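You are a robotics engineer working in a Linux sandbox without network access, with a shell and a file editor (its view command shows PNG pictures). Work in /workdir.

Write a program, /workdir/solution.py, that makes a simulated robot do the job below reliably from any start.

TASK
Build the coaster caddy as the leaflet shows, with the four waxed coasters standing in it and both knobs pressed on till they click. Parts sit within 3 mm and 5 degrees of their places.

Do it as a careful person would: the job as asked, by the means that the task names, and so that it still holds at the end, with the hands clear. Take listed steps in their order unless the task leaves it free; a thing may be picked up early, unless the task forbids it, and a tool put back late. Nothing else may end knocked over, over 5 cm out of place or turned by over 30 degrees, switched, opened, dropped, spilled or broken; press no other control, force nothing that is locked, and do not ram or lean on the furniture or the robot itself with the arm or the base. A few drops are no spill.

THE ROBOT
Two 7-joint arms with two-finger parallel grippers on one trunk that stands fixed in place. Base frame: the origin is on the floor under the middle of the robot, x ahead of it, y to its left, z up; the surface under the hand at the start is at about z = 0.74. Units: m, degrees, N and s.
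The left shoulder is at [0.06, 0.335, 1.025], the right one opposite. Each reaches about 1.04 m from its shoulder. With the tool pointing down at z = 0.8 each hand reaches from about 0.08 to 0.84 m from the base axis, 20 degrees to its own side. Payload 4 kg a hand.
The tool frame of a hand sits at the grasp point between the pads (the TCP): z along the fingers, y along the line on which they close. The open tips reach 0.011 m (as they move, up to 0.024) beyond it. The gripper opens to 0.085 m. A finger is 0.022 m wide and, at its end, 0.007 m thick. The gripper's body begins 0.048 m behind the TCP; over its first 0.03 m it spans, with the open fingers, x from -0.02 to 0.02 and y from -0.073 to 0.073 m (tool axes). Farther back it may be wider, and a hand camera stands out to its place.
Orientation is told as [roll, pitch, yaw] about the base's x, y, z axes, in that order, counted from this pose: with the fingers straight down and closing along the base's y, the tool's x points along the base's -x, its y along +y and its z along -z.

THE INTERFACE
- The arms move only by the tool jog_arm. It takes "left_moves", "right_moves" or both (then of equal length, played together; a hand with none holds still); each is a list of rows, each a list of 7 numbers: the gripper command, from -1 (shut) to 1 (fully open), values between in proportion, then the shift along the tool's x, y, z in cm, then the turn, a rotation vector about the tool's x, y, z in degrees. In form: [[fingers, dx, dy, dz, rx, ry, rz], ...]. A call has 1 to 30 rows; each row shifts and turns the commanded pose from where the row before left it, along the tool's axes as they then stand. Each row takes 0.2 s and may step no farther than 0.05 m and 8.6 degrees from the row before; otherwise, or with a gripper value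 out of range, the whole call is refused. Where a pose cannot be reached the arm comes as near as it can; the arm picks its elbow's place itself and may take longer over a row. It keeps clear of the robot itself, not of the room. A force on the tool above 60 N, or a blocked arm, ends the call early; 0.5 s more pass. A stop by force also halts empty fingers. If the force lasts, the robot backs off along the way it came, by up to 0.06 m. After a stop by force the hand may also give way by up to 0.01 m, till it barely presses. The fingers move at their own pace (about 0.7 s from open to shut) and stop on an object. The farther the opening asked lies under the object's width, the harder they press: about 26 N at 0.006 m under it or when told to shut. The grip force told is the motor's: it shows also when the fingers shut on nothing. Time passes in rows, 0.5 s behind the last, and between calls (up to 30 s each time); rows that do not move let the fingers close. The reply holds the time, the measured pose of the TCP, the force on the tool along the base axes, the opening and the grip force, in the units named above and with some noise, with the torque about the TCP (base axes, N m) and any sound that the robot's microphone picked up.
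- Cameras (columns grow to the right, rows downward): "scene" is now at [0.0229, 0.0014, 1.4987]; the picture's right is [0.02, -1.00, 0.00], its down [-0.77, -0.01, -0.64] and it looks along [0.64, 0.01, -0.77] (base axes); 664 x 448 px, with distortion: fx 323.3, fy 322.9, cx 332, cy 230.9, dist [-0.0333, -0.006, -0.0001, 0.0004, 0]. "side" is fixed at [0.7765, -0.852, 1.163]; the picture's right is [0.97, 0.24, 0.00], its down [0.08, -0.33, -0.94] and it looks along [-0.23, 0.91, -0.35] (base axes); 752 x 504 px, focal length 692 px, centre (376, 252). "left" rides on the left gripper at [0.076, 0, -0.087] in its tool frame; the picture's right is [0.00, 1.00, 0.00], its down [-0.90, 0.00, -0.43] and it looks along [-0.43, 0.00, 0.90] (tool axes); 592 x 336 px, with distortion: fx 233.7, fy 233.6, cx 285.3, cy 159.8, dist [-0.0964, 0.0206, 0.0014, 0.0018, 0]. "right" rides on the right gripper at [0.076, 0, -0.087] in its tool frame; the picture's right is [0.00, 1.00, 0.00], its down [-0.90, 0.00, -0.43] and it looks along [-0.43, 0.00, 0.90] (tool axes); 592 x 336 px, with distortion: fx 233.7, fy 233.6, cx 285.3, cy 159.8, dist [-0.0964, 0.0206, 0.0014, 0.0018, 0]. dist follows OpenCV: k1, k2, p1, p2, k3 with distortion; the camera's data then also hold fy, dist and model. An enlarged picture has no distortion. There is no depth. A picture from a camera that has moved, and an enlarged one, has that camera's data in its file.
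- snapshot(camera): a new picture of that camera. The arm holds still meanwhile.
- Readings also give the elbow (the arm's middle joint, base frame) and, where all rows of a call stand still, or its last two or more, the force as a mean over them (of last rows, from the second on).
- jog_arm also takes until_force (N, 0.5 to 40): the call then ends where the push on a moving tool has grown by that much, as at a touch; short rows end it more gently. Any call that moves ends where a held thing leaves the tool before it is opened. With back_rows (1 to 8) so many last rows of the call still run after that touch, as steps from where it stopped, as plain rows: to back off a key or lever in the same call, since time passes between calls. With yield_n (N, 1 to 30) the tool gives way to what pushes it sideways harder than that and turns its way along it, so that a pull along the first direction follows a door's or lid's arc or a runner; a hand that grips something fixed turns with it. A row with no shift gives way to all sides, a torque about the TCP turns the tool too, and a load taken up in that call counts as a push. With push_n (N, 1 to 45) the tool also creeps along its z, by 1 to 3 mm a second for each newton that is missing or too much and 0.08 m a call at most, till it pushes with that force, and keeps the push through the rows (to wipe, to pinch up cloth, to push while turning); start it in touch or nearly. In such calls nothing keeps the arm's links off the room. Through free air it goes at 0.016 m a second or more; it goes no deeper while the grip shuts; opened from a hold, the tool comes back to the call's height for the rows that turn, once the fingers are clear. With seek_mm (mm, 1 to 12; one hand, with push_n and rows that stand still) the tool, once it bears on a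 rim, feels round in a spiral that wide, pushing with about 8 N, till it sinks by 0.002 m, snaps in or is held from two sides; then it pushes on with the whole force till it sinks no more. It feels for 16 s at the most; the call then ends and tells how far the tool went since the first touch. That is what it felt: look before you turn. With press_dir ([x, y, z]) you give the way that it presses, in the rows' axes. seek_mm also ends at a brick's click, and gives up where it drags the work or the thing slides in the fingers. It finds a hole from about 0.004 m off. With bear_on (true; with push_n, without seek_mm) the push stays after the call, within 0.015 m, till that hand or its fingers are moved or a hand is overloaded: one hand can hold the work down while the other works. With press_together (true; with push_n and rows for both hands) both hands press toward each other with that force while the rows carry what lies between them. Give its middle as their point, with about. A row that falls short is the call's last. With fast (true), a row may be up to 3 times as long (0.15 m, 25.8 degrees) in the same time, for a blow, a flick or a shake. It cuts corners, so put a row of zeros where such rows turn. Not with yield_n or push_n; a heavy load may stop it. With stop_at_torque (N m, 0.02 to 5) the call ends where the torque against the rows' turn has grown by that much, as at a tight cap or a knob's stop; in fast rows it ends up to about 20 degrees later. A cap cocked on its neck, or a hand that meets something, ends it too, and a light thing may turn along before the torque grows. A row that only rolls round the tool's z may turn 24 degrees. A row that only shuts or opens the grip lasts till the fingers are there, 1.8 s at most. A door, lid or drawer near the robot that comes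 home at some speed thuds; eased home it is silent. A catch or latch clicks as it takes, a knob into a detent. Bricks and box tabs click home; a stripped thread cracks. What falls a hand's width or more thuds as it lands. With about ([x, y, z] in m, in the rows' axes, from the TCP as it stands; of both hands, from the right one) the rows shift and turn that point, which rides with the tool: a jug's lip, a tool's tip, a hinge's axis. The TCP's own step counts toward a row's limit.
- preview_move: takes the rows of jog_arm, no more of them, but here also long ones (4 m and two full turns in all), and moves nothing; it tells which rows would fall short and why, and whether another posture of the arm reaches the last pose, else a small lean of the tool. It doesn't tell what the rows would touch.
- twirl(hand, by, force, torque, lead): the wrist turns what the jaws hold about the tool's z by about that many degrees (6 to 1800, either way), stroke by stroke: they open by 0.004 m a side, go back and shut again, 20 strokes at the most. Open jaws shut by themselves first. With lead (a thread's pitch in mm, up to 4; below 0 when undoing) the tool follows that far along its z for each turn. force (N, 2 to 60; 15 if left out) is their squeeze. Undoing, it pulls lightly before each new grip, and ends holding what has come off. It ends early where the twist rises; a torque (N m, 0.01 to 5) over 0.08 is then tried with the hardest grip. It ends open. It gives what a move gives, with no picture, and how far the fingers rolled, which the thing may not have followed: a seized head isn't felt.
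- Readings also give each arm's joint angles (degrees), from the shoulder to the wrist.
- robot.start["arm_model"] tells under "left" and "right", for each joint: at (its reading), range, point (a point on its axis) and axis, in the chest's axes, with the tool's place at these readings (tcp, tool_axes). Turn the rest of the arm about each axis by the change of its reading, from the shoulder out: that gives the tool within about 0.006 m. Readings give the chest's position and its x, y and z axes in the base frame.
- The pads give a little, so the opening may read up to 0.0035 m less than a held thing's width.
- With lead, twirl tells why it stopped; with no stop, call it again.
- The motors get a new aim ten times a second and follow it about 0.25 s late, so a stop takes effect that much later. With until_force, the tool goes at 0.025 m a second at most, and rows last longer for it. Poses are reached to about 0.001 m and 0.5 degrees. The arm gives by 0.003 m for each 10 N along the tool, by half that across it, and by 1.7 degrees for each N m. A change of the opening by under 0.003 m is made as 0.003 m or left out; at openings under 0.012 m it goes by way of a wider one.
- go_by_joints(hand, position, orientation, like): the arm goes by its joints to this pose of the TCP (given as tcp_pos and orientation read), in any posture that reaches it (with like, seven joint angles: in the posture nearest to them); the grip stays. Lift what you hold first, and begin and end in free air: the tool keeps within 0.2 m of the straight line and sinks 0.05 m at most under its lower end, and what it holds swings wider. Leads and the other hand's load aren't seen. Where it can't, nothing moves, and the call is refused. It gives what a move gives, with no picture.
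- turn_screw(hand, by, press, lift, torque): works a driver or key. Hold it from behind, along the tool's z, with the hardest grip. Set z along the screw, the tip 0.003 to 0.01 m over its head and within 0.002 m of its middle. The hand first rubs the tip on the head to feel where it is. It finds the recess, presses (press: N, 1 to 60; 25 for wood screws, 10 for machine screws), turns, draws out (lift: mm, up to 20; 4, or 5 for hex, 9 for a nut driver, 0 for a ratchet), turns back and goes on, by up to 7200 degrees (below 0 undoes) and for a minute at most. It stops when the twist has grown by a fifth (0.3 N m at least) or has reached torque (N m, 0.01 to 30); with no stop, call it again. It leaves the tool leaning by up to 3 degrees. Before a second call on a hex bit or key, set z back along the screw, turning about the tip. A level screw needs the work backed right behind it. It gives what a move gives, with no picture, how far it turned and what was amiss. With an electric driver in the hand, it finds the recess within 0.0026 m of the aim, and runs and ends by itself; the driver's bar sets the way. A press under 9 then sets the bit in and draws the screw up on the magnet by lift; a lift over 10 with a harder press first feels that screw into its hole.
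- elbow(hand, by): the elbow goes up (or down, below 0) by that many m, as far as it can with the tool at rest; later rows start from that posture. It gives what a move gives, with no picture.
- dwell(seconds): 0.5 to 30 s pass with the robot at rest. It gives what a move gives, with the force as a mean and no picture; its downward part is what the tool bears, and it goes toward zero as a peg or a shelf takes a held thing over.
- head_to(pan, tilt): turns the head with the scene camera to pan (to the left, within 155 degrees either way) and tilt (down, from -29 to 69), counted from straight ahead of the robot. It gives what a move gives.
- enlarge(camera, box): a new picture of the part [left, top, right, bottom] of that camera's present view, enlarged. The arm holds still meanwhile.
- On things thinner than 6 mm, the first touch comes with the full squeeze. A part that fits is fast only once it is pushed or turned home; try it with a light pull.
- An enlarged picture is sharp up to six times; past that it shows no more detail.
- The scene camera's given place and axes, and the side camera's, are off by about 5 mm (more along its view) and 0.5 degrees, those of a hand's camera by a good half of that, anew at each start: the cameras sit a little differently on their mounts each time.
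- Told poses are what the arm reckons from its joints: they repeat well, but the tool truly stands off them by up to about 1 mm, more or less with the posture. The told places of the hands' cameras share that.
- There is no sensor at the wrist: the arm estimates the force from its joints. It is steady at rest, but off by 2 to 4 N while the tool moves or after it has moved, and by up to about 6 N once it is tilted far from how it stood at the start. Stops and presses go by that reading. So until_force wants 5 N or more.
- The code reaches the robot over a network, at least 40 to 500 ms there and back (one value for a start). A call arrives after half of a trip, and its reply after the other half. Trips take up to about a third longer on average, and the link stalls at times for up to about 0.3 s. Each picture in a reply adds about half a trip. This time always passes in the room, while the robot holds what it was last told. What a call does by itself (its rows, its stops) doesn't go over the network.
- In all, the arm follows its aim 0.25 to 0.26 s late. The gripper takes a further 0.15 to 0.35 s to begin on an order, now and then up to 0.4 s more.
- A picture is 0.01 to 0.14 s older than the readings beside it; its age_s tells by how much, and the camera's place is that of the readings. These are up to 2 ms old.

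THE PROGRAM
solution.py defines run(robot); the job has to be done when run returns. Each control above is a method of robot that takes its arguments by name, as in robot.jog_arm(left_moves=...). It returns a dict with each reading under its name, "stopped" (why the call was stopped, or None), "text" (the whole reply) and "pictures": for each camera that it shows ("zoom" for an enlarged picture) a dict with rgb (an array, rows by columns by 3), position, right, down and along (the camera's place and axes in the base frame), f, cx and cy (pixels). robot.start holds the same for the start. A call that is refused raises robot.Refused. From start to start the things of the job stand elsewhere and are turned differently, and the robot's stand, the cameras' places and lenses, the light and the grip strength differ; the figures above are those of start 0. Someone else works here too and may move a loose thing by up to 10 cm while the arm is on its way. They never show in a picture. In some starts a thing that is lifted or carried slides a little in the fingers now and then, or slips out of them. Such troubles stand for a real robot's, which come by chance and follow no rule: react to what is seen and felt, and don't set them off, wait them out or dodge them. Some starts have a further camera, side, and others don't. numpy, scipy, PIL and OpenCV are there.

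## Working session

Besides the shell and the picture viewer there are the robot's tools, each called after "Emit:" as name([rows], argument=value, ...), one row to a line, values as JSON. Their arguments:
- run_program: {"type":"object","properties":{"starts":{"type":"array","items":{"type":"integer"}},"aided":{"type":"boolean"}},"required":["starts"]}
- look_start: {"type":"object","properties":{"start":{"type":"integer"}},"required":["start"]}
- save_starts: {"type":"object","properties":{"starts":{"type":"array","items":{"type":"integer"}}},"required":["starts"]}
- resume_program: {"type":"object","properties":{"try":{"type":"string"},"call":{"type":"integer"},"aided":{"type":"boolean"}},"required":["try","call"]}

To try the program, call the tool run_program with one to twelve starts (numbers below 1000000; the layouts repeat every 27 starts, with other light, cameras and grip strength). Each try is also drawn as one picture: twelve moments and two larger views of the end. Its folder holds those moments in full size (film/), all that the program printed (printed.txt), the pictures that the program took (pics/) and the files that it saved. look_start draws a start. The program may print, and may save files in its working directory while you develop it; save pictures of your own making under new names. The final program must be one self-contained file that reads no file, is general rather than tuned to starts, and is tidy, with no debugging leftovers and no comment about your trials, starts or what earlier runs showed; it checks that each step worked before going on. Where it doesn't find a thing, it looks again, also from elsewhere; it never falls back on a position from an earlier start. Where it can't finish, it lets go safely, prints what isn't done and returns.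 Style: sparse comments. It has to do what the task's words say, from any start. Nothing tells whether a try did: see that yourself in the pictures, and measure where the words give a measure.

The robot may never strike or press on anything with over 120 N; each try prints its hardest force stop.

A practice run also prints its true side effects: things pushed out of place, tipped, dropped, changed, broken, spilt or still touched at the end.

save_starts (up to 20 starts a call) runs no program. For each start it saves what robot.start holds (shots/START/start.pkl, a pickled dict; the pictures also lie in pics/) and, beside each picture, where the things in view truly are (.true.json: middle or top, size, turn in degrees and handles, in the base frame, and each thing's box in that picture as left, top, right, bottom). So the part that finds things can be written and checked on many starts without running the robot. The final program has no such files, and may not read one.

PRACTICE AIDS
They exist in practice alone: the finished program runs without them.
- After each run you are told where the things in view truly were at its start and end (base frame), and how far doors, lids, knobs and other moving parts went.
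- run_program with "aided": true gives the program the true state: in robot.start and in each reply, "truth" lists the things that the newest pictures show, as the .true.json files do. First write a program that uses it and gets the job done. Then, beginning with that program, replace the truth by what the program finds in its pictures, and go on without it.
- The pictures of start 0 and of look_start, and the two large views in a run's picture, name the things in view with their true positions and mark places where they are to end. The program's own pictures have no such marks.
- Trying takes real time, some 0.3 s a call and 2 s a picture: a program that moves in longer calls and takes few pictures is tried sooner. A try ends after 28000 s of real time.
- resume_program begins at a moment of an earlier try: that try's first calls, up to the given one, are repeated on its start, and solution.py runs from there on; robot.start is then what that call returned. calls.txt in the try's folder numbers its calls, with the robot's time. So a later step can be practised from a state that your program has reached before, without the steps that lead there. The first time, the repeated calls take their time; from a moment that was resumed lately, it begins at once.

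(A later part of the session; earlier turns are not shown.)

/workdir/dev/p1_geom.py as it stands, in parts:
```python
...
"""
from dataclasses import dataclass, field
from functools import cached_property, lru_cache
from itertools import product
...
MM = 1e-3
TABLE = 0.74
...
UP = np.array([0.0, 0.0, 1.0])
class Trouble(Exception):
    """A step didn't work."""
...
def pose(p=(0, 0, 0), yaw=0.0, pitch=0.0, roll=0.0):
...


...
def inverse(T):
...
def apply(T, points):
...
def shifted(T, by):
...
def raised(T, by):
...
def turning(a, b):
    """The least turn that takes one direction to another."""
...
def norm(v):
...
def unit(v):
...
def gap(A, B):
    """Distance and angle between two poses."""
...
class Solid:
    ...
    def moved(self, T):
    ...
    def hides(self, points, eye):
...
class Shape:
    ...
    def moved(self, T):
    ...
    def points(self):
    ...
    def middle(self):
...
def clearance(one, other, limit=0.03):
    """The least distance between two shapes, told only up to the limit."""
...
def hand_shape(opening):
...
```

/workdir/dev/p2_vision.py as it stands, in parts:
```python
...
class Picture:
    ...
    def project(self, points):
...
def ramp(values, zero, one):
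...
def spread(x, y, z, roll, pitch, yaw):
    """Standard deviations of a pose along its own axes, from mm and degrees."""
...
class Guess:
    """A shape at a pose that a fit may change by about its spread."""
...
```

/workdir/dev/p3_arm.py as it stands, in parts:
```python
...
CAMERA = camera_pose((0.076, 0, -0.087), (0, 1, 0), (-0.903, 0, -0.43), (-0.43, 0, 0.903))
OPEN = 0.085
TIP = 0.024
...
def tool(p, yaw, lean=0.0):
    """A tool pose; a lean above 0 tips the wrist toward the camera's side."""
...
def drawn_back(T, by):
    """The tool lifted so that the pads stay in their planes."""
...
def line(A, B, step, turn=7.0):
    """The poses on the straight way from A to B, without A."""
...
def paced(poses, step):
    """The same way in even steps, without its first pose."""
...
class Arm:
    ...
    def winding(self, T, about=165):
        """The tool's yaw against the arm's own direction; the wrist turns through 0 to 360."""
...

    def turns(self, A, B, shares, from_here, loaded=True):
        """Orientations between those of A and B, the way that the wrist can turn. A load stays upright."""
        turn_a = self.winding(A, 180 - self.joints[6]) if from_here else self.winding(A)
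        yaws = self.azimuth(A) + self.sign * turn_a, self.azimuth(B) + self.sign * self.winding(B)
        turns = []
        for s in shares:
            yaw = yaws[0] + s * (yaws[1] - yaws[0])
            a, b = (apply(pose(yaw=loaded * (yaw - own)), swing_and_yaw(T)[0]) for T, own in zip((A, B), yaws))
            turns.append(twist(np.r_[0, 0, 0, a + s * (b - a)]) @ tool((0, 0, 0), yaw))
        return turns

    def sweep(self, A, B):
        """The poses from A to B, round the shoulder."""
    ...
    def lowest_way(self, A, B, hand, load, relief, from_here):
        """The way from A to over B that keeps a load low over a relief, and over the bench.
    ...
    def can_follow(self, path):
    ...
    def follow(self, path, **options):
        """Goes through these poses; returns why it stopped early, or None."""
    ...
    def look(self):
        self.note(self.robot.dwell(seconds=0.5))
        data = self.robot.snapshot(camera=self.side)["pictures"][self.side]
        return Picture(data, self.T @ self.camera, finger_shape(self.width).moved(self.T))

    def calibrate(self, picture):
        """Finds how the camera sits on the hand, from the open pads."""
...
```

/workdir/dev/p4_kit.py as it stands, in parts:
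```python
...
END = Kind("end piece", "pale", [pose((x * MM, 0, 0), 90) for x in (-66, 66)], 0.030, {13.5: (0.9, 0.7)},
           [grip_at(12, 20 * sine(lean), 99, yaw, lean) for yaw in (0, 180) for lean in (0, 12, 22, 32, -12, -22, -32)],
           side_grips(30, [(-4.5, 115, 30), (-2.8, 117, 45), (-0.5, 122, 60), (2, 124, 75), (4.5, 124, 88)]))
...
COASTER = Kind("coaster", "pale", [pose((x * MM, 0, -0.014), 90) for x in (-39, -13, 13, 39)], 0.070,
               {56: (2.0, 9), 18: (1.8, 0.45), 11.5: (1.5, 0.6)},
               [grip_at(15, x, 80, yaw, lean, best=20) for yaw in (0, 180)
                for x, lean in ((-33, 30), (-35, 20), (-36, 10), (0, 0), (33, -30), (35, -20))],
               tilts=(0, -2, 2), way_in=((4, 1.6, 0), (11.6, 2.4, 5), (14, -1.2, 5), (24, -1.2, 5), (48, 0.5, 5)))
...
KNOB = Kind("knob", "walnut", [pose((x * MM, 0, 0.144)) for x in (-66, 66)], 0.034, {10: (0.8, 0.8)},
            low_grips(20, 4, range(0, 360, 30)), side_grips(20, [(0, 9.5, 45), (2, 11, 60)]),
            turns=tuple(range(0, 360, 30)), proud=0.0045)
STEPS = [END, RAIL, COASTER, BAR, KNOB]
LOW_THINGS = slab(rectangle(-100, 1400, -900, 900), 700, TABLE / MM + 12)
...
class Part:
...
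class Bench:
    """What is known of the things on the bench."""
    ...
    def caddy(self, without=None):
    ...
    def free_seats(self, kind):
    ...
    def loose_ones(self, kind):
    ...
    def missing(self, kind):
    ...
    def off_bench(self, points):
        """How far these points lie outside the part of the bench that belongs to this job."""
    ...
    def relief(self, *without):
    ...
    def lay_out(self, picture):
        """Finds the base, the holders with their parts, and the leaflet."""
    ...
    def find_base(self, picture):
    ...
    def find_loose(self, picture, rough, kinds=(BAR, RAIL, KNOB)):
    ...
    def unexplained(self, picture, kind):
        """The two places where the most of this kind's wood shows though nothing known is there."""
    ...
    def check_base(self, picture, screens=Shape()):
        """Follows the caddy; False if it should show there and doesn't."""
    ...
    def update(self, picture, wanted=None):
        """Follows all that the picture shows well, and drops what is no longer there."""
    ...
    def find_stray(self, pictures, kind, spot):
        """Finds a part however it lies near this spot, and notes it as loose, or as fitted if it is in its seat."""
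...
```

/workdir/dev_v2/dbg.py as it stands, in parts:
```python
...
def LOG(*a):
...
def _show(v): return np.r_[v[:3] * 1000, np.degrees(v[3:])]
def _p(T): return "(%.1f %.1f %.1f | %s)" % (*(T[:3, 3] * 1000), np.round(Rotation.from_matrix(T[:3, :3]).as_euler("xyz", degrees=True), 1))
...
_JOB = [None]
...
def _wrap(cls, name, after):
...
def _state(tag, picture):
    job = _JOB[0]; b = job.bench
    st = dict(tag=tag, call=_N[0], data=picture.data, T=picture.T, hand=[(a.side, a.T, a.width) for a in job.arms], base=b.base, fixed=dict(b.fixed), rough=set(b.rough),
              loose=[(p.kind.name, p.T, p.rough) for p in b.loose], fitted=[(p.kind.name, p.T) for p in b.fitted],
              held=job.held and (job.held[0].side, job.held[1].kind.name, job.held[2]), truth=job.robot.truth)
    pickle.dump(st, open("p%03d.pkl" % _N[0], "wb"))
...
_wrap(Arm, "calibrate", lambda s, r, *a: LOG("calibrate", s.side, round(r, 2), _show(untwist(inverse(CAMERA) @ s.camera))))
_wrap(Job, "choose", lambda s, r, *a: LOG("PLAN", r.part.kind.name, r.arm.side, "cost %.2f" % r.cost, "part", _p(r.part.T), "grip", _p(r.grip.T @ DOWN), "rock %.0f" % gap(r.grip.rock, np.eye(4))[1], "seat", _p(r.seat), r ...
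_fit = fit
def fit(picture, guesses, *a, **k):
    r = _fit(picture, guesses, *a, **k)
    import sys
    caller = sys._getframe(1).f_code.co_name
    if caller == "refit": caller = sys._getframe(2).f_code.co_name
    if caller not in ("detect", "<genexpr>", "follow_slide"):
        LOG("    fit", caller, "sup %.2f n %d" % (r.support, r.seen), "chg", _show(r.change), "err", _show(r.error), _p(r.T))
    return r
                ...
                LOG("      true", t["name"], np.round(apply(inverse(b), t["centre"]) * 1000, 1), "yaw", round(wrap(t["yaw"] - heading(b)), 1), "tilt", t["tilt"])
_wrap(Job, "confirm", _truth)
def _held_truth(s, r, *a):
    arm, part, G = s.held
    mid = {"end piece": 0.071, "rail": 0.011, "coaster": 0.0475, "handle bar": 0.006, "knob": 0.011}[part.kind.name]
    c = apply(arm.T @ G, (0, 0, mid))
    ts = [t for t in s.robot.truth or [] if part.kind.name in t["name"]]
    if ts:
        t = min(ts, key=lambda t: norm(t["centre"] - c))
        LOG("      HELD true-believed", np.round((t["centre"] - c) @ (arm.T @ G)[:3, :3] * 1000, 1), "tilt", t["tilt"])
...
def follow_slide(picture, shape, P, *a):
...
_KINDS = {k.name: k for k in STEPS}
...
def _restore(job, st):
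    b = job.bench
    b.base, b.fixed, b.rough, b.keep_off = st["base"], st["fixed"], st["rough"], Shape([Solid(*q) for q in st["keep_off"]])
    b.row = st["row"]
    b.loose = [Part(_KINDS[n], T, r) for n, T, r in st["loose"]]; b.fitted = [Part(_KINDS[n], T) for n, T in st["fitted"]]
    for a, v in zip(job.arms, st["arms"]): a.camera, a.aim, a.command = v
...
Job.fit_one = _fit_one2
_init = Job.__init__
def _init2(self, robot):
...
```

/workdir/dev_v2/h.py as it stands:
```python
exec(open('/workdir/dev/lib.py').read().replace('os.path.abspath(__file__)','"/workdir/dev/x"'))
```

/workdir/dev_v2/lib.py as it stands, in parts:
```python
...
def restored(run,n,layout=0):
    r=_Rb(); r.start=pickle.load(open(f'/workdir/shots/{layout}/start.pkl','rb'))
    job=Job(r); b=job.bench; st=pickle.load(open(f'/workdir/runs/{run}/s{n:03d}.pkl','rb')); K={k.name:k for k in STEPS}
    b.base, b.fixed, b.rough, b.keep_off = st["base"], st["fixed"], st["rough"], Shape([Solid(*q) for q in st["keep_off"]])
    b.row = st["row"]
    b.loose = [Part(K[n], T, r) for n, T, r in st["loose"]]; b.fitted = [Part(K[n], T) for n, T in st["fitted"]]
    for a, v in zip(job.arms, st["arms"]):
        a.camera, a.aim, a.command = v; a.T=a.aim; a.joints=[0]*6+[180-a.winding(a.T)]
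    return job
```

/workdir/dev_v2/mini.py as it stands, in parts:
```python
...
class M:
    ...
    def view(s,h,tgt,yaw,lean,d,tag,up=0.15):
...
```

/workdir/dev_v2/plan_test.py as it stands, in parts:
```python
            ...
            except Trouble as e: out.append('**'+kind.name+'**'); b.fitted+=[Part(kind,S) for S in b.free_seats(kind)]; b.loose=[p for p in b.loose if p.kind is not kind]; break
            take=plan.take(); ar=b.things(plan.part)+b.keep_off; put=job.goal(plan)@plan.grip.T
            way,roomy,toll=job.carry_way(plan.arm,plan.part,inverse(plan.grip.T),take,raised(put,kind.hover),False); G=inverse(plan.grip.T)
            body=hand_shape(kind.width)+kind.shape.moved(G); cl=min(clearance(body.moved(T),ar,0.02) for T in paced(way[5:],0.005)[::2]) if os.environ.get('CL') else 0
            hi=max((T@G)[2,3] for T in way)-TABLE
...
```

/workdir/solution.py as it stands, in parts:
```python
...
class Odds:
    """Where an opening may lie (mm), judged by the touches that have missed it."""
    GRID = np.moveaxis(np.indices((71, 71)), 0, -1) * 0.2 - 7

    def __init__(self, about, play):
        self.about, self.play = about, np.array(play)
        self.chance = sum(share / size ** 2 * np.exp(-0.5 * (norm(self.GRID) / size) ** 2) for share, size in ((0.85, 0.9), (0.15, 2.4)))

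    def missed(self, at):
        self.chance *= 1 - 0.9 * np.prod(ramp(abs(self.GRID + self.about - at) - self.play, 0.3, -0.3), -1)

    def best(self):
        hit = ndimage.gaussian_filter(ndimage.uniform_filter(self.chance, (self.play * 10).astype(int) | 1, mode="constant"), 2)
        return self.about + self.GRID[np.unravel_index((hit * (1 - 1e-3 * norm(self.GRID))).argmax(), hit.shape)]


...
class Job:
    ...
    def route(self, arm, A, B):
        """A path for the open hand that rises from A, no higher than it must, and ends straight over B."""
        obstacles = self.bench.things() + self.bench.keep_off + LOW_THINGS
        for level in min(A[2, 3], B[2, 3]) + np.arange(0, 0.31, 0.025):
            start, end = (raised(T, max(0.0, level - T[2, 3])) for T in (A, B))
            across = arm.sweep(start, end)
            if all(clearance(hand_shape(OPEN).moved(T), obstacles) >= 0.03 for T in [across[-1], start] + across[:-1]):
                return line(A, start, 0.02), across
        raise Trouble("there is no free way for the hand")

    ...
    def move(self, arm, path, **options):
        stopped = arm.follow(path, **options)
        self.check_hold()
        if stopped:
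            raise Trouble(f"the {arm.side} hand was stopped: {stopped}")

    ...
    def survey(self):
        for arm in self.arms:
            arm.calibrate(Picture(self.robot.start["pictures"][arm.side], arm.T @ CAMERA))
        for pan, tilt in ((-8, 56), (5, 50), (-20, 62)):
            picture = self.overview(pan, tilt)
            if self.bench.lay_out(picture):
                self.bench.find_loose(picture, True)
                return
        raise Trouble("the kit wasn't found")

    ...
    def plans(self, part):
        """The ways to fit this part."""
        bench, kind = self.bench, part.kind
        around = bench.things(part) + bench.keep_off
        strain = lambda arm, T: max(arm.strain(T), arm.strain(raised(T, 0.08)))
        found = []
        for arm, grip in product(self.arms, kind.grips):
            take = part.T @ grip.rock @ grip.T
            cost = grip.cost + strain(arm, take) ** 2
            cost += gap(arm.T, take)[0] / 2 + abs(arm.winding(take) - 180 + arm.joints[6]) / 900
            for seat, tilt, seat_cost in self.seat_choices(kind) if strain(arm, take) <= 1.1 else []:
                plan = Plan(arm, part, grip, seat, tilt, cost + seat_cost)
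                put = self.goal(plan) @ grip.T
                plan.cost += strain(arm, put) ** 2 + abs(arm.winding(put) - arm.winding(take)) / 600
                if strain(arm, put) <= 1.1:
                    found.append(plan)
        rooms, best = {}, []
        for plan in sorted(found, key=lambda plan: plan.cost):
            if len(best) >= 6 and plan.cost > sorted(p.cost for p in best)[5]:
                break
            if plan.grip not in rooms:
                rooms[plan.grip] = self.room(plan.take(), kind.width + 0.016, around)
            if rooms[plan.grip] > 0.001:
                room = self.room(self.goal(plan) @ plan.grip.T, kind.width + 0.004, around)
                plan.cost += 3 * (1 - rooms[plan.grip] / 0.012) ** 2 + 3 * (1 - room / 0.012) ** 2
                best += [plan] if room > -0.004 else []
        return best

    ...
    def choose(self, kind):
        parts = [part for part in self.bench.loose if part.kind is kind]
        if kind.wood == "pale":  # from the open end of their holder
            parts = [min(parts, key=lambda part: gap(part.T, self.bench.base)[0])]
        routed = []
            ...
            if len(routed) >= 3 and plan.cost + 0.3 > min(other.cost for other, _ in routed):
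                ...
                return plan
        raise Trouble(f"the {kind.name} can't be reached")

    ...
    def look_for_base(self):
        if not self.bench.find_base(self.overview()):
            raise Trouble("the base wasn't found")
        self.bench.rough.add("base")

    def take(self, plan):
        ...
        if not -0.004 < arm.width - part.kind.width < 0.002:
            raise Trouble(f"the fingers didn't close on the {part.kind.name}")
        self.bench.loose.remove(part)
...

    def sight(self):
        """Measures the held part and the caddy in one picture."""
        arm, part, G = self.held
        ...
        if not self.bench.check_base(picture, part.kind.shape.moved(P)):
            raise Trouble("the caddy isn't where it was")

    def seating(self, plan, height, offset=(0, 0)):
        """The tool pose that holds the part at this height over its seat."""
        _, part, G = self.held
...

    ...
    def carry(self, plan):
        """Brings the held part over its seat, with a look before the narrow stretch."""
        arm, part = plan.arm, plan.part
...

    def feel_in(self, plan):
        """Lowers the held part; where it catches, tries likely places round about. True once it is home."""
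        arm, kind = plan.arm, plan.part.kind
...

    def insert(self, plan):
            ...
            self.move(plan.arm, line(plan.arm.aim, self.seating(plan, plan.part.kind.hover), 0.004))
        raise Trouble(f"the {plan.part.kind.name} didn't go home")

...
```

```bash
cd /workdir && cat > dev/p5_job.py <<'E'


# ---------------------------------------------------------------- the job

class Odds:
    """Where an opening may lie (mm), judged by the touches that have missed it."""
    GRID = np.moveaxis(np.indices((71, 71)), 0, -1) * 0.2 - 7

    def __init__(self, about, play):
        self.about, self.play = about, np.array(play)
        self.chance = sum(share / size ** 2 * np.exp(-0.5 * (norm(self.GRID) / size) ** 2) for share, size in ((0.85, 0.9), (0.15, 2.4)))

    def missed(self, at):
        self.chance *= 1 - 0.9 * np.prod(ramp(abs(self.GRID + self.about - at) - self.play, 0.3, -0.3), -1)

    def best(self):
        hit = ndimage.gaussian_filter(ndimage.uniform_filter(self.chance, (self.play * 10).astype(int) | 1, mode="constant"), 2)
        return self.about + self.GRID[np.unravel_index((hit * (1 - 1e-3 * norm(self.GRID))).argmax(), hit.shape)]


@dataclass
class Plan:
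    arm: Arm
    part: Part
    grip: Grip
    cost: float
    seat: np.ndarray = None  # the part on the base; None if it is only to be set down elsewhere
    tilt: float = 0.0
    G: np.ndarray = None  # the part in the tool frame, while it is held

    def take(self):
        return self.part.T @ self.grip.rock @ self.grip.T

    def held(self):
        return self.arm.T @ self.G

    def squared(self):
        """The held part in the tool frame, as flat jaws leave it."""
        G = turning(self.G[:3, :3] @ self.grip.T[:3, 1], (0, 1, 0)) @ self.G
        G[:3, 3] = self.G[:3, 3] * (1, 0, 1)
        return G

    def way_in(self, height):
        """The part's pose in the frame of its seat, at this height over it."""
        heights, *values = np.transpose(self.part.kind.way_in)
        shift, slope = (np.sign(self.grip.T[0, 3] + 1e-6) * np.interp(height / MM, heights, v) for v in values)
        return pose((shift * MM, 0, height), 0, slope, self.tilt)


class Job:
    def __init__(self, robot):
        self.robot = robot
        self.failures = (Trouble, robot.Refused)
        self.arms = [Arm(robot, side) for side in ("left", "right")]
        self.bench = Bench()
        self.holding = None  # the plan of the part in a hand
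        self.spot = None  # where the part in work was last known
        self.offsets = {}  # how far across its groove the last coaster went in, for each arm and grip

    # -------- moving

    def route(self, arm, A, B):
        """A path for the open hand that rises from A, no higher than it must, and ends straight over B."""
        obstacles = self.bench.things() + self.bench.keep_off + LOW_THINGS
        for level in min(A[2, 3], B[2, 3]) + np.arange(0, 0.36, 0.025):
            start, end = (raised(T, max(0.0, level - T[2, 3])) for T in (A, B))
            across = arm.sweep(start, end)
            if all(clearance(hand_shape(OPEN).moved(T), obstacles) >= 0.03 for T in [across[-1], start] + across[:-1]):
                return line(A, start, 0.02), across
        raise Trouble("there is no free way for the hand")

    def make_way(self, arm):
        for other in self.arms:
            if other is not arm:
                self.park(other)

    def travel(self, arm, B):
        rise, across = self.route(arm, arm.aim, B)
        self.move(arm, rise)
        arm.command = 1.0
        self.move(arm, across)

    def can_travel(self, arm, B, onward=()):
        self.make_way(arm)
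        rise, across = self.route(arm, arm.aim, B)
        return arm.can_follow(rise + across + list(onward))

    def move(self, arm, path, **options):
        stopped = arm.follow(path, **options)
        self.check_hold()
        if stopped:
            raise Trouble(f"the {arm.side} hand was stopped: {stopped}")

    def park(self, arm):
        if gap(arm.T, arm.rest)[0] < 0.03:
            return
        if self.bench.row is None:
            up = raised(arm.aim, max(0.0, 1.08 - arm.T[2, 3]))
            self.move(arm, line(arm.aim, up, 0.03) + arm.sweep(up, arm.rest))
        else:
            self.travel(arm, arm.rest)

    def check_hold(self):
        plan = self.holding
        if plan:
            self.spot = apply(plan.held(), plan.part.kind.shape.middle())
            if plan.arm.width < plan.grip.width - 0.005:
                self.holding = None
                raise Trouble(f"the {plan.part.kind.name} slipped out")

    # -------- looking

    def overview(self, pan=-8, tilt=56):
        for arm in self.arms:
            self.park(arm)
        self.robot.head_to(pan=pan, tilt=tilt)
        whole = Picture(self.robot.snapshot(camera="scene")["pictures"]["scene"])
        corners = whole.project(np.array([(0.18, 0.38, TABLE), (0.18, -0.6, TABLE), (0.8, 0.45, 1.03), (0.95, -0.5, 1.0)]))
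        box = np.clip([corners.min(0), corners.max(0)], 0, whole.size).astype(int).ravel().tolist()
        return Picture(self.robot.enlarge(camera="scene", box=box)["pictures"]["zoom"])

    def survey(self):
        for arm in self.arms:
            arm.calibrate(Picture(self.robot.start["pictures"][arm.side], arm.T @ CAMERA))
        for pan, tilt in ((-8, 56), (5, 50), (-20, 62)):
            picture = self.overview(pan, tilt)
            if self.bench.lay_out(picture):
                self.bench.find_loose(picture, True)
                return
        raise Trouble("the kit wasn't found")

    def look_round(self, spot):
        """Pictures of a spot from three sides."""
        arm = self.arms[int(spot[1] < 0.03)]
        things = self.bench.things()
        obstacles = things + self.bench.keep_off + LOW_THINGS
        near = spot + 0.02 * (np.indices((3, 3, 2)).reshape(3, -1).T - (1, 1, 0))
        near = near[things.distance(near) > 0]
        views = []
        for yaw, lean in product(range(0, 360, 30), (0, 22)):
            for back in (0.11, 0.15, 0.2, 0.26):
                T = tool(spot, yaw, lean) @ pose((0, 0, -back))
                if clearance(hand_shape(OPEN).moved(T), obstacles) >= 0.03:
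                    eye = apply(T, CAMERA[:3, 3])
                    hidden = np.any([solid.hides(near, eye) for solid in things.solids], 0).sum() / 18
                    views.append((2 * arm.strain(T) ** 2 + 3 * back + 2 * hidden - lean / 100, T, unit(eye - spot)))
                    break
        pictures, sides = [], []
        while views and len(pictures) < 3:
            alike = [max([np.exp(-(norm(side - other) / 0.6) ** 2) for other in sides], default=0) for _, _, side in views]
            _, T, side = views.pop(np.argmin([view[0] + 2 * a for view, a in zip(views, alike)]))
            if self.can_travel(arm, T):
                self.travel(arm, T)
                pictures.append(arm.look())
                sides.append(side)
        return pictures

    def look_near(self, kind, spot):
        pictures = self.look_round(np.r_[spot[:2], min(spot[2], TABLE + 0.05)])
        if not all([self.bench.check_base(picture) for picture in pictures]):
            self.look_for_base()
        return len(pictures) > 1 and self.bench.find_stray(pictures, kind, spot)

    def look_for(self, kind):
        """Looks for a missing part: where it was last, then all over the bench, then at the caddy."""
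        spot, self.spot = self.spot, None
        if spot is not None and self.look_near(kind, spot):
            return
        picture, before = self.overview(), self.bench.missing(kind)
        self.bench.find_loose(picture, True)
        if self.bench.missing(kind) == before:
            spots = self.bench.unexplained(picture, kind) + [self.bench.base[:3, 3] + 0.03 * UP]
            if not any(self.look_near(kind, spot) for spot in spots):
                raise Trouble(f"the {kind.name} wasn't found")

    def look_for_base(self):
        if not self.bench.find_base(self.overview()):
            raise Trouble("the base wasn't found")
        self.bench.rough.add("base")

    def sight(self, plan):
        """Measures the held part and the caddy in one picture."""
        arm, shape = plan.arm, plan.part.kind.shape
        picture = arm.look()
        self.check_hold()
        P = follow_slide(picture, shape, plan.held(), arm.T, self.bench.things())
        plan.G = inverse(arm.T) @ P
        if not self.bench.check_base(picture, shape.moved(P)):
            raise Trouble("the caddy isn't where it was")

    # -------- planning

    def seat_choices(self, kind):
        seats = self.bench.free_seats(kind)
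        done = [part.T for part in self.bench.fitted if part.kind is kind]
        if kind is COASTER:  # along the row, all facing one way
            seats = [min(seats, key=lambda S: min(gap(S, T)[0] for T in done))] if done else [seats[0], seats[-1]]
        far = max(seats, key=lambda S: gap(self.bench.base @ S, self.bench.fixed["stand"])[0])
        for S, turn, tilt in product(seats, kind.turns, kind.tilts):
            seat = S @ pose(yaw=turn)
            if not (kind is COASTER and done and gap(seat, done[0])[1] > 90):
                yield seat, tilt, 1.0 * (kind is END and S is not far) + abs(tilt) / 20

    def goal(self, plan):
        """The tool's pose with the part in its seat."""
        return self.bench.base @ plan.seat @ pose(roll=plan.tilt) @ plan.grip.T

    def takes(self, part, grips):
        for arm, grip in product(self.arms, grips):
            plan = Plan(arm, part, grip, grip.cost)
            T = plan.take()
            if arm.lifting_strain(T) <= 1.1 and T[2, 2] < -0.35:
                plan.cost += arm.lifting_strain(T) ** 2 + gap(arm.T, T)[0] / 2 + abs(arm.winding(T) - 180 + arm.joints[6]) / 900
                yield plan

    def roomy(self, plans):
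        """The cheapest of these plans that leave the hand room, with the cost of their tightness."""
        rooms, best = {}, []
        for plan in sorted(plans, key=lambda plan: plan.cost):
            if len(best) >= 6 and plan.cost > sorted(p.cost for p in best)[5]:
                break
            if plan.grip not in rooms:
                rooms[plan.grip] = self.bench.room(plan.take(), plan.grip.width + 0.016, plan.part)
            if rooms[plan.grip] > 0.0005:
                room = 0.012 if plan.seat is None else self.bench.room(self.goal(plan), plan.grip.width + 0.004, plan.part)
                plan.cost += 3 * (1 - rooms[plan.grip] / 0.012) ** 2 + 3 * (1 - room / 0.012) ** 2
                best += [plan] if room > -0.004 else []
        return sorted(best, key=lambda plan: plan.cost)

    def plans(self, part):
        """The ways to fit this part."""
        found = []
        for start, (seat, tilt, cost) in product(self.takes(part, part.kind.grips), self.seat_choices(part.kind)):
            plan, arm = replace(start, seat=seat, tilt=tilt), start.arm
            put = self.goal(plan)
            strain = arm.lifting_strain(put)
            plan.cost += cost + strain ** 2 + abs(arm.winding(put) - arm.winding(plan.take())) / 600
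            found += [plan] if strain <= 1.1 else []
        return self.roomy(found)

    def carry_way(self, plan, A, B):
        G = inverse(plan.grip.T) if plan.G is None else plan.G
        return plan.arm.lowest_way(A, B, hand_shape(plan.grip.width), plan.part.kind.shape.moved(G),
                                   self.bench.relief(plan.part), plan.G is not None)

    def seat_plan(self, parts):
        routed = []
        for plan in sorted((plan for part in parts for plan in self.plans(part)), key=lambda plan: plan.cost)[:12]:
            if len(routed) >= 3 and plan.cost + 0.3 > min(other.cost for other, _ in routed):
                break
            on, _, toll = self.carry_way(plan, plan.take(), raised(self.goal(plan), plan.part.kind.hover))
            plan.cost += 2 * max(map(plan.arm.strain, on)) ** 2 + toll / 3
            routed.append((plan, on))
        for plan, on in sorted(routed, key=lambda pair: pair[0].cost):
            if self.can_travel(plan.arm, drawn_back(plan.take(), 0.06), [plan.take()] + on + [self.goal(plan)]):
                return plan
        return None

    def free_spots(self, plan, A, G):
        """Places where the part could stand upright and be taken again, the handiest first."""
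        arm, kind, bench = plan.arm, plan.part.kind, self.bench
        places = [bench.row @ pose((u * MM, v * MM, 0), yaw)
                  for u, v, yaw in product(range(-450, 130, 30), (-165, -130, -95), range(0, 360, 30))]
        tools = [P @ inverse(G) for P in places]
        costs = [2 * arm.lifting_strain(T) ** 2 + gap(A, T)[0] * 2 + abs(arm.winding(T) - arm.winding(A)) / 300 for T in tools]
        things, found = bench.things(plan.part) + bench.keep_off, 0
        for i in np.argsort(costs):
            placed = kind.shape.moved(places[i])
            if found == 3 or costs[i] > 3.5:
                return
            if (bench.off_bench(placed.points()).max() < -0.02 and clearance(placed, things) > 0.025
                    and bench.room(tools[i], plan.grip.width + 0.012, plan.part) > 0.008 and self.plans(Part(kind, places[i]))):
                found += 1
                yield places[i]

    def shift_plan(self, parts):
        """A way to set one of these parts down where it can be taken for fitting."""
        plans = [plan for part in parts for plan in self.roomy(self.takes(part, part.kind.grips + part.kind.side_grips))]
        for plan in sorted(plans, key=lambda plan: plan.cost)[:8]:
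            for P in self.free_spots(plan, plan.take(), inverse(plan.grip.T)):
                on = self.carry_way(plan, plan.take(), P @ plan.grip.T)[0]
                if self.can_travel(plan.arm, drawn_back(plan.take(), 0.06), [plan.take()] + on + [P @ plan.grip.T]):
                    return plan
        return None

    def choose(self, kind):
        parts = self.bench.loose_ones(kind)
        strays, laid_out = [part for part in parts if part.stray], [part for part in parts if not part.stray]
        if kind.wood == "pale":  # from the open end of their holder
            laid_out = sorted(laid_out, key=lambda part: gap(part.T, self.bench.base)[0])[:1]
        plan = self.seat_plan(strays) or self.shift_plan(strays) or self.seat_plan(laid_out) or self.shift_plan(laid_out)
        if not plan:
            raise Trouble(f"the {kind.name} can't be reached")
        return plan

    # -------- the steps

    def approach(self, kind):
        """Brings a hand over a part of this kind and looks at it; None if things aren't as planned."""
        plan = self.choose(kind)
        before, self.spot = plan.part.T, plan.part.middle()
        self.travel(plan.arm, drawn_back(plan.take(), 0.06))
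        if not self.bench.update(plan.arm.look(), plan.part):
            self.look_for_base()
        elif (plan.part in self.bench.loose and gap(before, plan.part.T)[0] < 0.03
              and self.bench.room(plan.take(), plan.grip.width + 0.016, plan.part) > 0.0):
            return plan
        return None

    def take(self, plan):
        arm, part, T = plan.arm, plan.part, plan.take()
        self.bench.loose.remove(part)
        arm.command = 2 * (plan.grip.width + 0.016) / OPEN - 1
        over = drawn_back(T, min(0.15, arm.T[2, 3] - T[2, 3]))
        self.move(arm, line(arm.aim, over, 0.01) + [over] * 3)
        self.move(arm, line(over, T, 0.005), until_force=10)
        arm.grip(0.0)
        if not -0.004 < arm.width - plan.grip.width < 0.002:
            raise Trouble(f"the fingers didn't close on the {part.kind.name}")
        plan.G = inverse(arm.T) @ part.T @ plan.grip.rock
        plan.G, self.holding = plan.squared(), plan

    def seating(self, plan, height, offset=(0, 0)):
        """The tool pose that holds the part at this height over its seat."""
        goal = self.bench.base @ plan.seat @ shifted(plan.way_in(height), np.r_[offset, 0] * MM)
        T = goal @ inverse(plan.squared())
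        return shifted(T, goal[:3, 3] - (T @ plan.G)[:3, 3])

    def standing(self, plan):
        """The held part's offset from its way in (mm) and its height over its seat."""
        at = apply(inverse(self.bench.base @ plan.seat), plan.held()[:3, 3])
        return (at - plan.way_in(at[2])[:3, 3])[:2] / MM, at[2]

    def carry(self, plan):
        """Brings the held part over its seat, with a look before the narrow stretch."""
        arm = plan.arm
        for leg in range(6):
            hover = self.seating(plan, plan.part.kind.hover)
            distance, angle = gap(arm.T, hover)
            if leg and distance < 0.008 and angle < 8:
                return
            way, roomy, _ = self.carry_way(plan, arm.aim, hover)
            self.move(arm, way[:roomy])
            if leg or len(way) - roomy < 4:
                self.move(arm, paced([arm.aim] + way[roomy:] + [hover], 0.005), until_force=9)
            self.sight(plan)
        raise Trouble(f"the {plan.part.kind.name} didn't get over its place")

    def feel_in(self, plan):
        """Lowers the held part; where it catches, tries likely places round about. True once it is home."""
        arm, kind = plan.arm, plan.part.kind
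        gates = np.array(list(kind.gates)) * MM
        wanted = np.array([0.0, self.offsets.get((arm, plan.grip), 0.0)])
        aimed, height, caught, gate, odds = wanted, kind.hover, np.inf, None, None
        for _ in range(40):
            last = max([-0.006, *gates[gates + 0.004 < height] + 0.0025])
            steps = [height]
            while steps[-1] > last:
                near = any(-0.004 < steps[-1] - z < 0.005 for z in (*gates, 0.0, -0.004))
                steps.append(max(last, steps[-1] - (0.0012 if near else 0.004)))
            down = [self.seating(plan, z, aimed) for z in steps]
            lift = raised(arm.aim, max(0.0, down[0][2, 3] - arm.aim[2, 3]))
            stopped = arm.follow([lift] + line(lift, down[0], 0.002, 1) + down, until_force=7)
            self.check_hold()
            at, height = self.standing(plan)
            if height < -0.003:  # it has slid in the fingers, or nothing is under it
                self.sight(plan)
                return gap(plan.held(), self.bench.base @ plan.seat)[0] < 0.008
            if height < kind.proud and (stopped or last < 0):
                if kind is COASTER and gap(plan.G, inverse(plan.grip.T))[0] < 0.003:
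                    self.offsets[arm, plan.grip] = at[1]
                return True
            if stopped or height > last + 0.002:
                nearest = min(kind.gates, key=lambda z: abs(z - height / MM))
                if nearest == gate and height < caught - 0.004:  # it gives way in the fingers
                    return False
                if height < caught - 0.0025:
                    caught, gate, odds = height, nearest, Odds(wanted, kind.gates[nearest])
                if height < caught + 0.002:
                    odds.missed(at)
                wanted = odds.best()
                height += 0.0025
            aimed = wanted + np.clip(0.6 * (aimed - at), -1, 1)
        return False

    def insert(self, plan):
        for _ in range(3):
            self.carry(plan)
            if self.feel_in(plan):
                return
            offset, height = self.standing(plan)
            hover = plan.part.kind.hover
            self.move(plan.arm, [self.seating(plan, z, offset) for z in np.arange(min(height, hover - 0.004) + 0.004, hover + 0.002, 0.004)])
        raise Trouble(f"the {plan.part.kind.name} didn't go home")

    def press(self, arm):
        """Presses down harder and harder; True at a click."""
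        for force in (12, 22, 30):
            if "snap" not in arm.reply["text"]:
                arm.follow(line(arm.aim, raised(arm.aim, -0.0004 * force), 0.001), until_force=force)
        return "snap" in arm.reply["text"]

    def press_from_above(self, plan):
        arm = plan.arm
        arm.grip(0.0)
        touch = shifted(arm.aim, apply(self.bench.base @ plan.seat, (0, 0, 0.022)) - apply(arm.aim, (0, 0, TIP)))
        self.move(arm, line(arm.aim, raised(touch, 0.02), 0.01), until_force=10)
        arm.follow(line(arm.aim, touch, 0.002), until_force=7)
        clicked = self.press(arm)
        self.move(arm, line(arm.aim, raised(touch, 0.06), 0.008))
        return clicked

    def let_go(self, arm):
        self.holding = None
        arm.grip(arm.width + (0.005 if abs(arm.width - 0.015) < 0.002 else 0.012))
        self.move(arm, line(arm.aim, drawn_back(arm.aim, 0.07), 0.008))

    def put_down(self, plan):
        """Stands the held part on a free spot of the bench."""
        arm, part = plan.arm, plan.part
        for P in self.free_spots(plan, arm.aim, plan.G):
            T = P @ inverse(plan.G)
            way = self.carry_way(plan, arm.aim, T)[0]
            if arm.can_follow(way + [T]):
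                self.move(arm, way)
                arm.follow(line(arm.aim, raised(T, -0.012), 0.002), until_force=6)
                self.check_hold()
                self.bench.loose.append(Part(part.kind, P, False, True))
                self.let_go(arm)
                return
        raise Trouble(f"there is no place to put the {part.kind.name} down")

    def sits_right(self, plan):
        plan.arm.grip(0.05)
        picture = plan.arm.look()
        base_seen = self.bench.check_base(picture)
        screens = self.bench.things("base") + self.bench.caddy(plan.part).moved(self.bench.base)
        found = fit([picture], Guess(plan.part.kind.shape, self.bench.base @ plan.seat, spread(0.7, 0.7, 4, 0.5, 1, 0.5)), screens)
        return base_seen and found.change[2] < 0.003 and found.match > 0.45

    def fit_one(self, kind):
        plan = self.approach(kind)
        if not plan:
            return
        self.take(plan)
        if plan.seat is None:
            self.put_down(plan)
            return
        self.insert(plan)
        clicked = kind is KNOB and self.press(plan.arm)
        self.let_go(plan.arm)
        plan.part.T = plan.seat
        self.bench.fitted.append(plan.part)
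        if not (clicked or self.press_from_above(plan) if kind is KNOB else self.sits_right(plan)):
            self.bench.fitted.remove(plan.part)
            raise Trouble(f"the {kind.name} doesn't sit right")
        self.spot = None

    def free_hands(self):
        if self.holding:
            self.put_down(self.holding)
        for arm in self.arms:
            if arm.command < 0 and arm.width > 0.004 and arm.command < 2 * arm.width / OPEN - 1.2:
                self.let_go(arm)

    def do_step(self, kind):
        trouble = Trouble(f"the {kind.name} couldn't be taken")
        for _ in range(len(kind.seats) + 9):
            try:
                self.free_hands()
                if self.bench.missing(kind) and (self.spot is not None or not self.bench.loose_ones(kind)):
                    self.look_for(kind)
                if self.bench.free_seats(kind):
                    self.fit_one(kind)
            except self.failures as failure:
                trouble = failure
            if not self.bench.free_seats(kind):
                return
        raise trouble

    def finish(self):
        for step in [self.free_hands] + [partial(self.park, arm) for arm in self.arms]:
            try:
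                step()
            except self.failures as failure:
                print("The hands aren't clear:", failure)

    def build(self):
        self.survey()
        for kind in STEPS:
            self.do_step(kind)


def run(robot):
    job = Job(robot)
    try:
        job.build()
    except job.failures as failure:
        print(f"Stopped: {failure}. Not fitted:",
              ", ".join(f"{len(job.bench.free_seats(kind))} x {kind.name}" for kind in STEPS if job.bench.free_seats(kind)))
    job.finish()
E
python3 - <<'E'
p='/workdir/dev/p1_geom.py'; s=open(p).read()
s=s.replace("from dataclasses import dataclass, field","from dataclasses import dataclass, field, replace").replace("import cached_property, lru_cache","import cached_property, lru_cache, partial")
open(p,'w').write(s)
p='/workdir/dev/p3_arm.py'; s=open(p).read()
s=s.replace('''    def turns(self''','''    def lifting_strain(self, T):
        return max(self.strain(T), self.strain(raised(T, 0.08)))

    def turns(self''',1)
open(p,'w').write(s)

p='/workdir/dev/dbg.py'; s=open(p).read()
s=s.replace('held=job.held and (job.held[0].side, job.held[1].kind.name, job.held[2])','held=job.holding and (job.holding.arm.side, job.holding.part.kind.name, job.holding.G), row=b.row, spot=job.spot')
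s=s.replace('"seat", _p(r.seat), r.tilt)','"seat", r.seat is not None and _p(r.seat), r.tilt)')
s=s.replace('''def fit(picture, guesses, *a, **k):
    r = _fit(picture, guesses, *a, **k)''','''def fit(pictures, guess, *a, **k):
    r = _fit(pictures, guess, *a, **k)''')
s=s.replace('"follow_slide"):','"follow_slide", "tried"):').replace('''"sup %.2f n %d" % (r.support, r.seen), "chg", _show(r.change), "err", _show(r.error), _p(r.T))''','''"sup %.2f m %.2f n %d" % (r.support, r.match, r.seen), "chg", _show(r.change), _p(r.T))''')
s=s.replace('_wrap(Job, "confirm", _truth)','_wrap(Job, "sits_right", _truth)')
s=s.replace("    arm, part, G = s.held\n","    arm, part, G = a[0].arm, a[0].part, a[0].G\n")
s=s.replace('loose=[(p.kind.name, p.T, p.rough) for p in b.loose], fitted=[(p.kind.name, p.T) for p in b.fitted],\n                     arms','loose=[(p.kind.name, p.T, p.rough, p.stray) for p in b.loose], fitted=[(p.kind.name, p.T) for p in b.fitted], spot=job.spot,\n                     arms')
s=s.replace('b.loose = [Part(_KINDS[n], T, r) for n, T, r in st["loose"]]','job.spot = st.get("spot"); b.loose = [Part(_KINDS[n], *r) for n, *r in st["loose"]]')
s=s.replace('''_init = Job.__init__''','''def _located(s, r, pictures, kind, spot):
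    b = s
    LOG("LOCATED", kind.name, r, "loose", [(_p(p.T), np.round(p.middle() * 1000, 1)) for p in b.loose if p.stray], "fitted", len(b.fitted))
    LOG("      truth", [(t["centre"], t.get("yaw"), t.get("tilt")) for t in _JOB[0].robot.truth or [] if kind.name in t["name"]])
_wrap(Bench, "find_stray", _located)
_loc = locate
def locate(*a):
    r = _loc(*a); LOG("  locate", r and "score %.2f match %.2f n %d %s" % (r.score, r.match, r.seen, _p(r.T))); return r
_step = Job.do_step
Job.do_step = lambda self, kind: self.bench.free_seats(kind) and _step(self, kind)
_init = Job.__init__''')
open(p,'w').write(s)
p='/workdir/dev/lib.py'; s=open(p).read()
s=s.replace('b.loose = [Part(K[n], T, r) for n, T, r in st["loose"]]','job.spot=st.get("spot"); b.loose = [Part(K[n], *r) for n, *r in st["loose"]]')
open(p,'w').write(s)
p='/workdir/dev/plan_test.py'; s=open(p).read()
s=s.replace("put=job.goal(plan)@plan.grip.T","put=job.goal(plan)").replace("job.carry_way(plan.arm,plan.part,inverse(plan.grip.T),take,raised(put,kind.hover),False)","job.carry_way(plan,take,raised(put,kind.hover))").replace("kind.width","plan.grip.width").replace("job.room(take,plan.grip.width+.016,ar)","b.room(take,plan.grip.width+.016,plan.part)").replace("job.room(put,plan.grip.width+.004,ar)","b.room(put,plan.grip.width+.004,plan.part)")
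s=s.replace("            take=plan.take()","            if plan.seat is None: out.append('**shift '+kind.name+'**'); b.loose.remove(plan.part); b.loose.append(Part(kind,next(job.free_spots(plan,plan.take(),inverse(plan.grip.T))),False,True)); continue\n            take=plan.take()")
open(p,'w').write(s)
E
./mk.sh && cat dev/sum.py && (python3 dev/plan_test.py 0 2 3 17 > tmp/pa.txt 2>&1 & python3 dev/plan_test.py 19 22 26 1 > tmp/pb.txt 2>&1; wait; cat tmp/pa.txt tmp/pb.txt)
```

```text
1856 solution.py
# sum.py RUNPREFIX: one line per part
import sys,glob,re
for d in sorted(glob.glob('/workdir/runs/%s*'%sys.argv[1]),key=lambda d:int(d.split('start')[1])):
    out=[];cur=None
    for l in open(d+'/log.txt'):
        if ' PLAN ' in l:
            m=re.search(r'PLAN (.*) (left|right) cost',l); cur=[m.group(1)[0].upper()+m.group(2)[0],0,'']; out.append(cur)
        elif cur is None: 
            if 'TROUBLE' in l: out.append(['!'+l.split('TROUBLE')[1].strip(),0,''])
            continue
        elif '   at [' in l: cur[1]+=1
        elif 'SLIDE' in l: cur[2]+='~'
        elif 'TROUBLE' in l: cur[2]+=' !'+l.split('TROUBLE')[1].strip()+'! '
        elif 'heard' in l and 'snap' in l: cur[2]+='*'
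        last=l
    print(d.split('/')[-1],' '.join('%s%s%s'%(a,b or '',c) for a,b,c in out),'|',last.strip()[:12])
0 Er1.8[-32 11/12 h51 n30/30 c0] Er1.8[-32 12/12 h51 n23/23 c0] Rr0.6[0 12/12 h83 n14/15 c0] Rl1.7[-12 12/12 h191 n40/40 c0] Cl2.4[20 9/3 h76 n38/39 c0] Cl4.5[20 9/0 h76 n28/40 c0] Cl5.9[30 9/0 h119 n42/42 c0] Cr5.9[-20 12/0 h76 n40/52 c0] Hl1.9[-24 12/12 h192 n31/31 c0] Kl2.1[0 12/4 h198 n26/26 c0] Kr3.4[24 12/2 h198 n37/37 c0] 38s
2 Er1.9[-32 11/12 h53 n32/32 c0] Er1.9[-32 12/12 h53 n25/25 c0] Rr0.6[0 12/12 h83 n22/23 c0] Rl1.5[-12 12/12 h191 n29/29 c0] Cl2.4[20 9/3 h76 n38/39 c0] Cl4.3[20 9/0 h76 n39/40 c0] Cl4.3[20 9/0 h76 n31/43 c0] Cl5.1[30 12/0 h119 n46/47 c0] Hl1.6[-12 12/12 h192 n27/27 c0] Kr4.5[-36 12/2 h198 n27/27 c0] **knob** 22s
3 Er0.7[0 10/12 h51 n20/20 c0] Er0.7[0 12/12 h51 n26/26 c0] Rl0.7[0 11/12 h83 n31/32 c0] Rl2.4[0r9 9/12 h83 n48/54 c0] Cr2.5[20 10/3 h76 n22/23 c0] Cr4.5[20 9/0 h76 n26/27 c0] Cl4.8[20 10/0 h76 n61/62 c0] Cl4.8[20 12/0 h76 n50/62 c0] Hl1.4[12 10/12 h192 n42/42 c0] Kr1.9[0 12/4 h197 n33/33 c0] Kr2.1[0 12/4 h197 n36/36 c0] 69s
17 Er1.6[-22 11/12 h51 n31/31 c0] Er1.6[-22 12/12 h51 n24/24 c0] Rr0.6[0 10/12 h83 n14/15 c0] Rl0.9[0 12/12 h191 n36/36 c0] Cl2.3[20 9/3 h76 n37/38 c0] Cl4.2[20 10/0 h76 n38/39 c0] Cl4.4[10 9/0 h76 n44/45 c0] Cl5.5[10 12/-1 h76 n40/52 c0] Hl2.2[-24 12/12 h192 n43/43 c0] Kr2.8[12 12/3 h197 n31/31 c0] Kr4.0[36 10/2 h197 n59/59 c0] 28s
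19 Er2.0[-22 11/12 h51 n23/23 c0] **shift end piece** El1.6[-12 12/12 h117 n30/30 c0] Rl0.9[0 12/12 h83 n30/31 c0] Rr3.5[-12r18 11/12 h83 n52/53 c0] Cl3.0[20 9/3 h76 n19/20 c0] Cl5.0[20 9/0 h76 n23/24 c0] Cl5.2[20 9/0 h76 n31/32 c0] Cl5.3[20 12/0 h76 n21/33 c0] Hl2.0[12 12/12 h192 n34/34 c0] Kr2.1[0 12/4 h198 n28/28 c0] Kr3.6[24 12/2 h198 n38/38 c0] 42s
22 Er1.8[-32 11/12 h51 n27/27 c0] Er1.8[-32 12/12 h51 n20/20 c0] Rr0.7[0 12/12 h83 n26/27 c0] Rl2.6[-12 5/12 h191 n46/46 c0] Cl2.6[20 9/3 h77 n32/33 c0] Cr5.9[-20 9/0 h76 n41/42 c0] Cr5.9[-20 9/0 h76 n47/48 c0] Cr6.0[-20 12/0 h76 n42/54 c0] Hl1.8[-24 12/12 h192 n23/23 c0] Kl2.7[12 12/3 h198 n24/24 c0] Kr3.1[24 12/2 h198 n26/26 c0] 48s
26 Er0.5[0 10/12 h51 n27/27 c0] Er0.6[0 12/12 h51 n20/20 c0] Rr0.7[0 12/12 h83 n28/29 c0] Rr2.9[0r18 10/12 h191 n40/40 c0] Cl2.4[20 9/3 h76 n32/33 c0] Cl4.2[20 9/0 h76 n37/38 c0] Cr4.4[20 10/0 h76 n42/43 c0] Cr4.5[20 12/0 h119 n46/47 c0] Hr1.1[12 12/12 h192 n38/38 c0] Kl2.0[0 12/4 h198 n30/30 c0] Kl2.4[0 12/4 h198 n28/28 c0] 63s
1 Er0.5[0 10/12 h51 n27/27 c0] Er0.5[0 12/12 h51 n21/21 c0] Rr0.8[0 12/12 h83 n34/35 c0] Rl2.3[0r9 10/12 h191 n43/43 c0] Cl2.4[20 9/3 h76 n43/44 c0] Cl4.3[20 9/0 h76 n43/44 c0] Cl4.5[20 10/0 h76 n49/50 c0] Cr4.6[20 12/0 h119 n43/44 c0] Hl0.8[0 12/12 h192 n24/24 c0] Kr1.8[0 12/4 h197 n25/25 c0] Kr2.6[0 6/4 h197 n73/73 c0] 46s
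```

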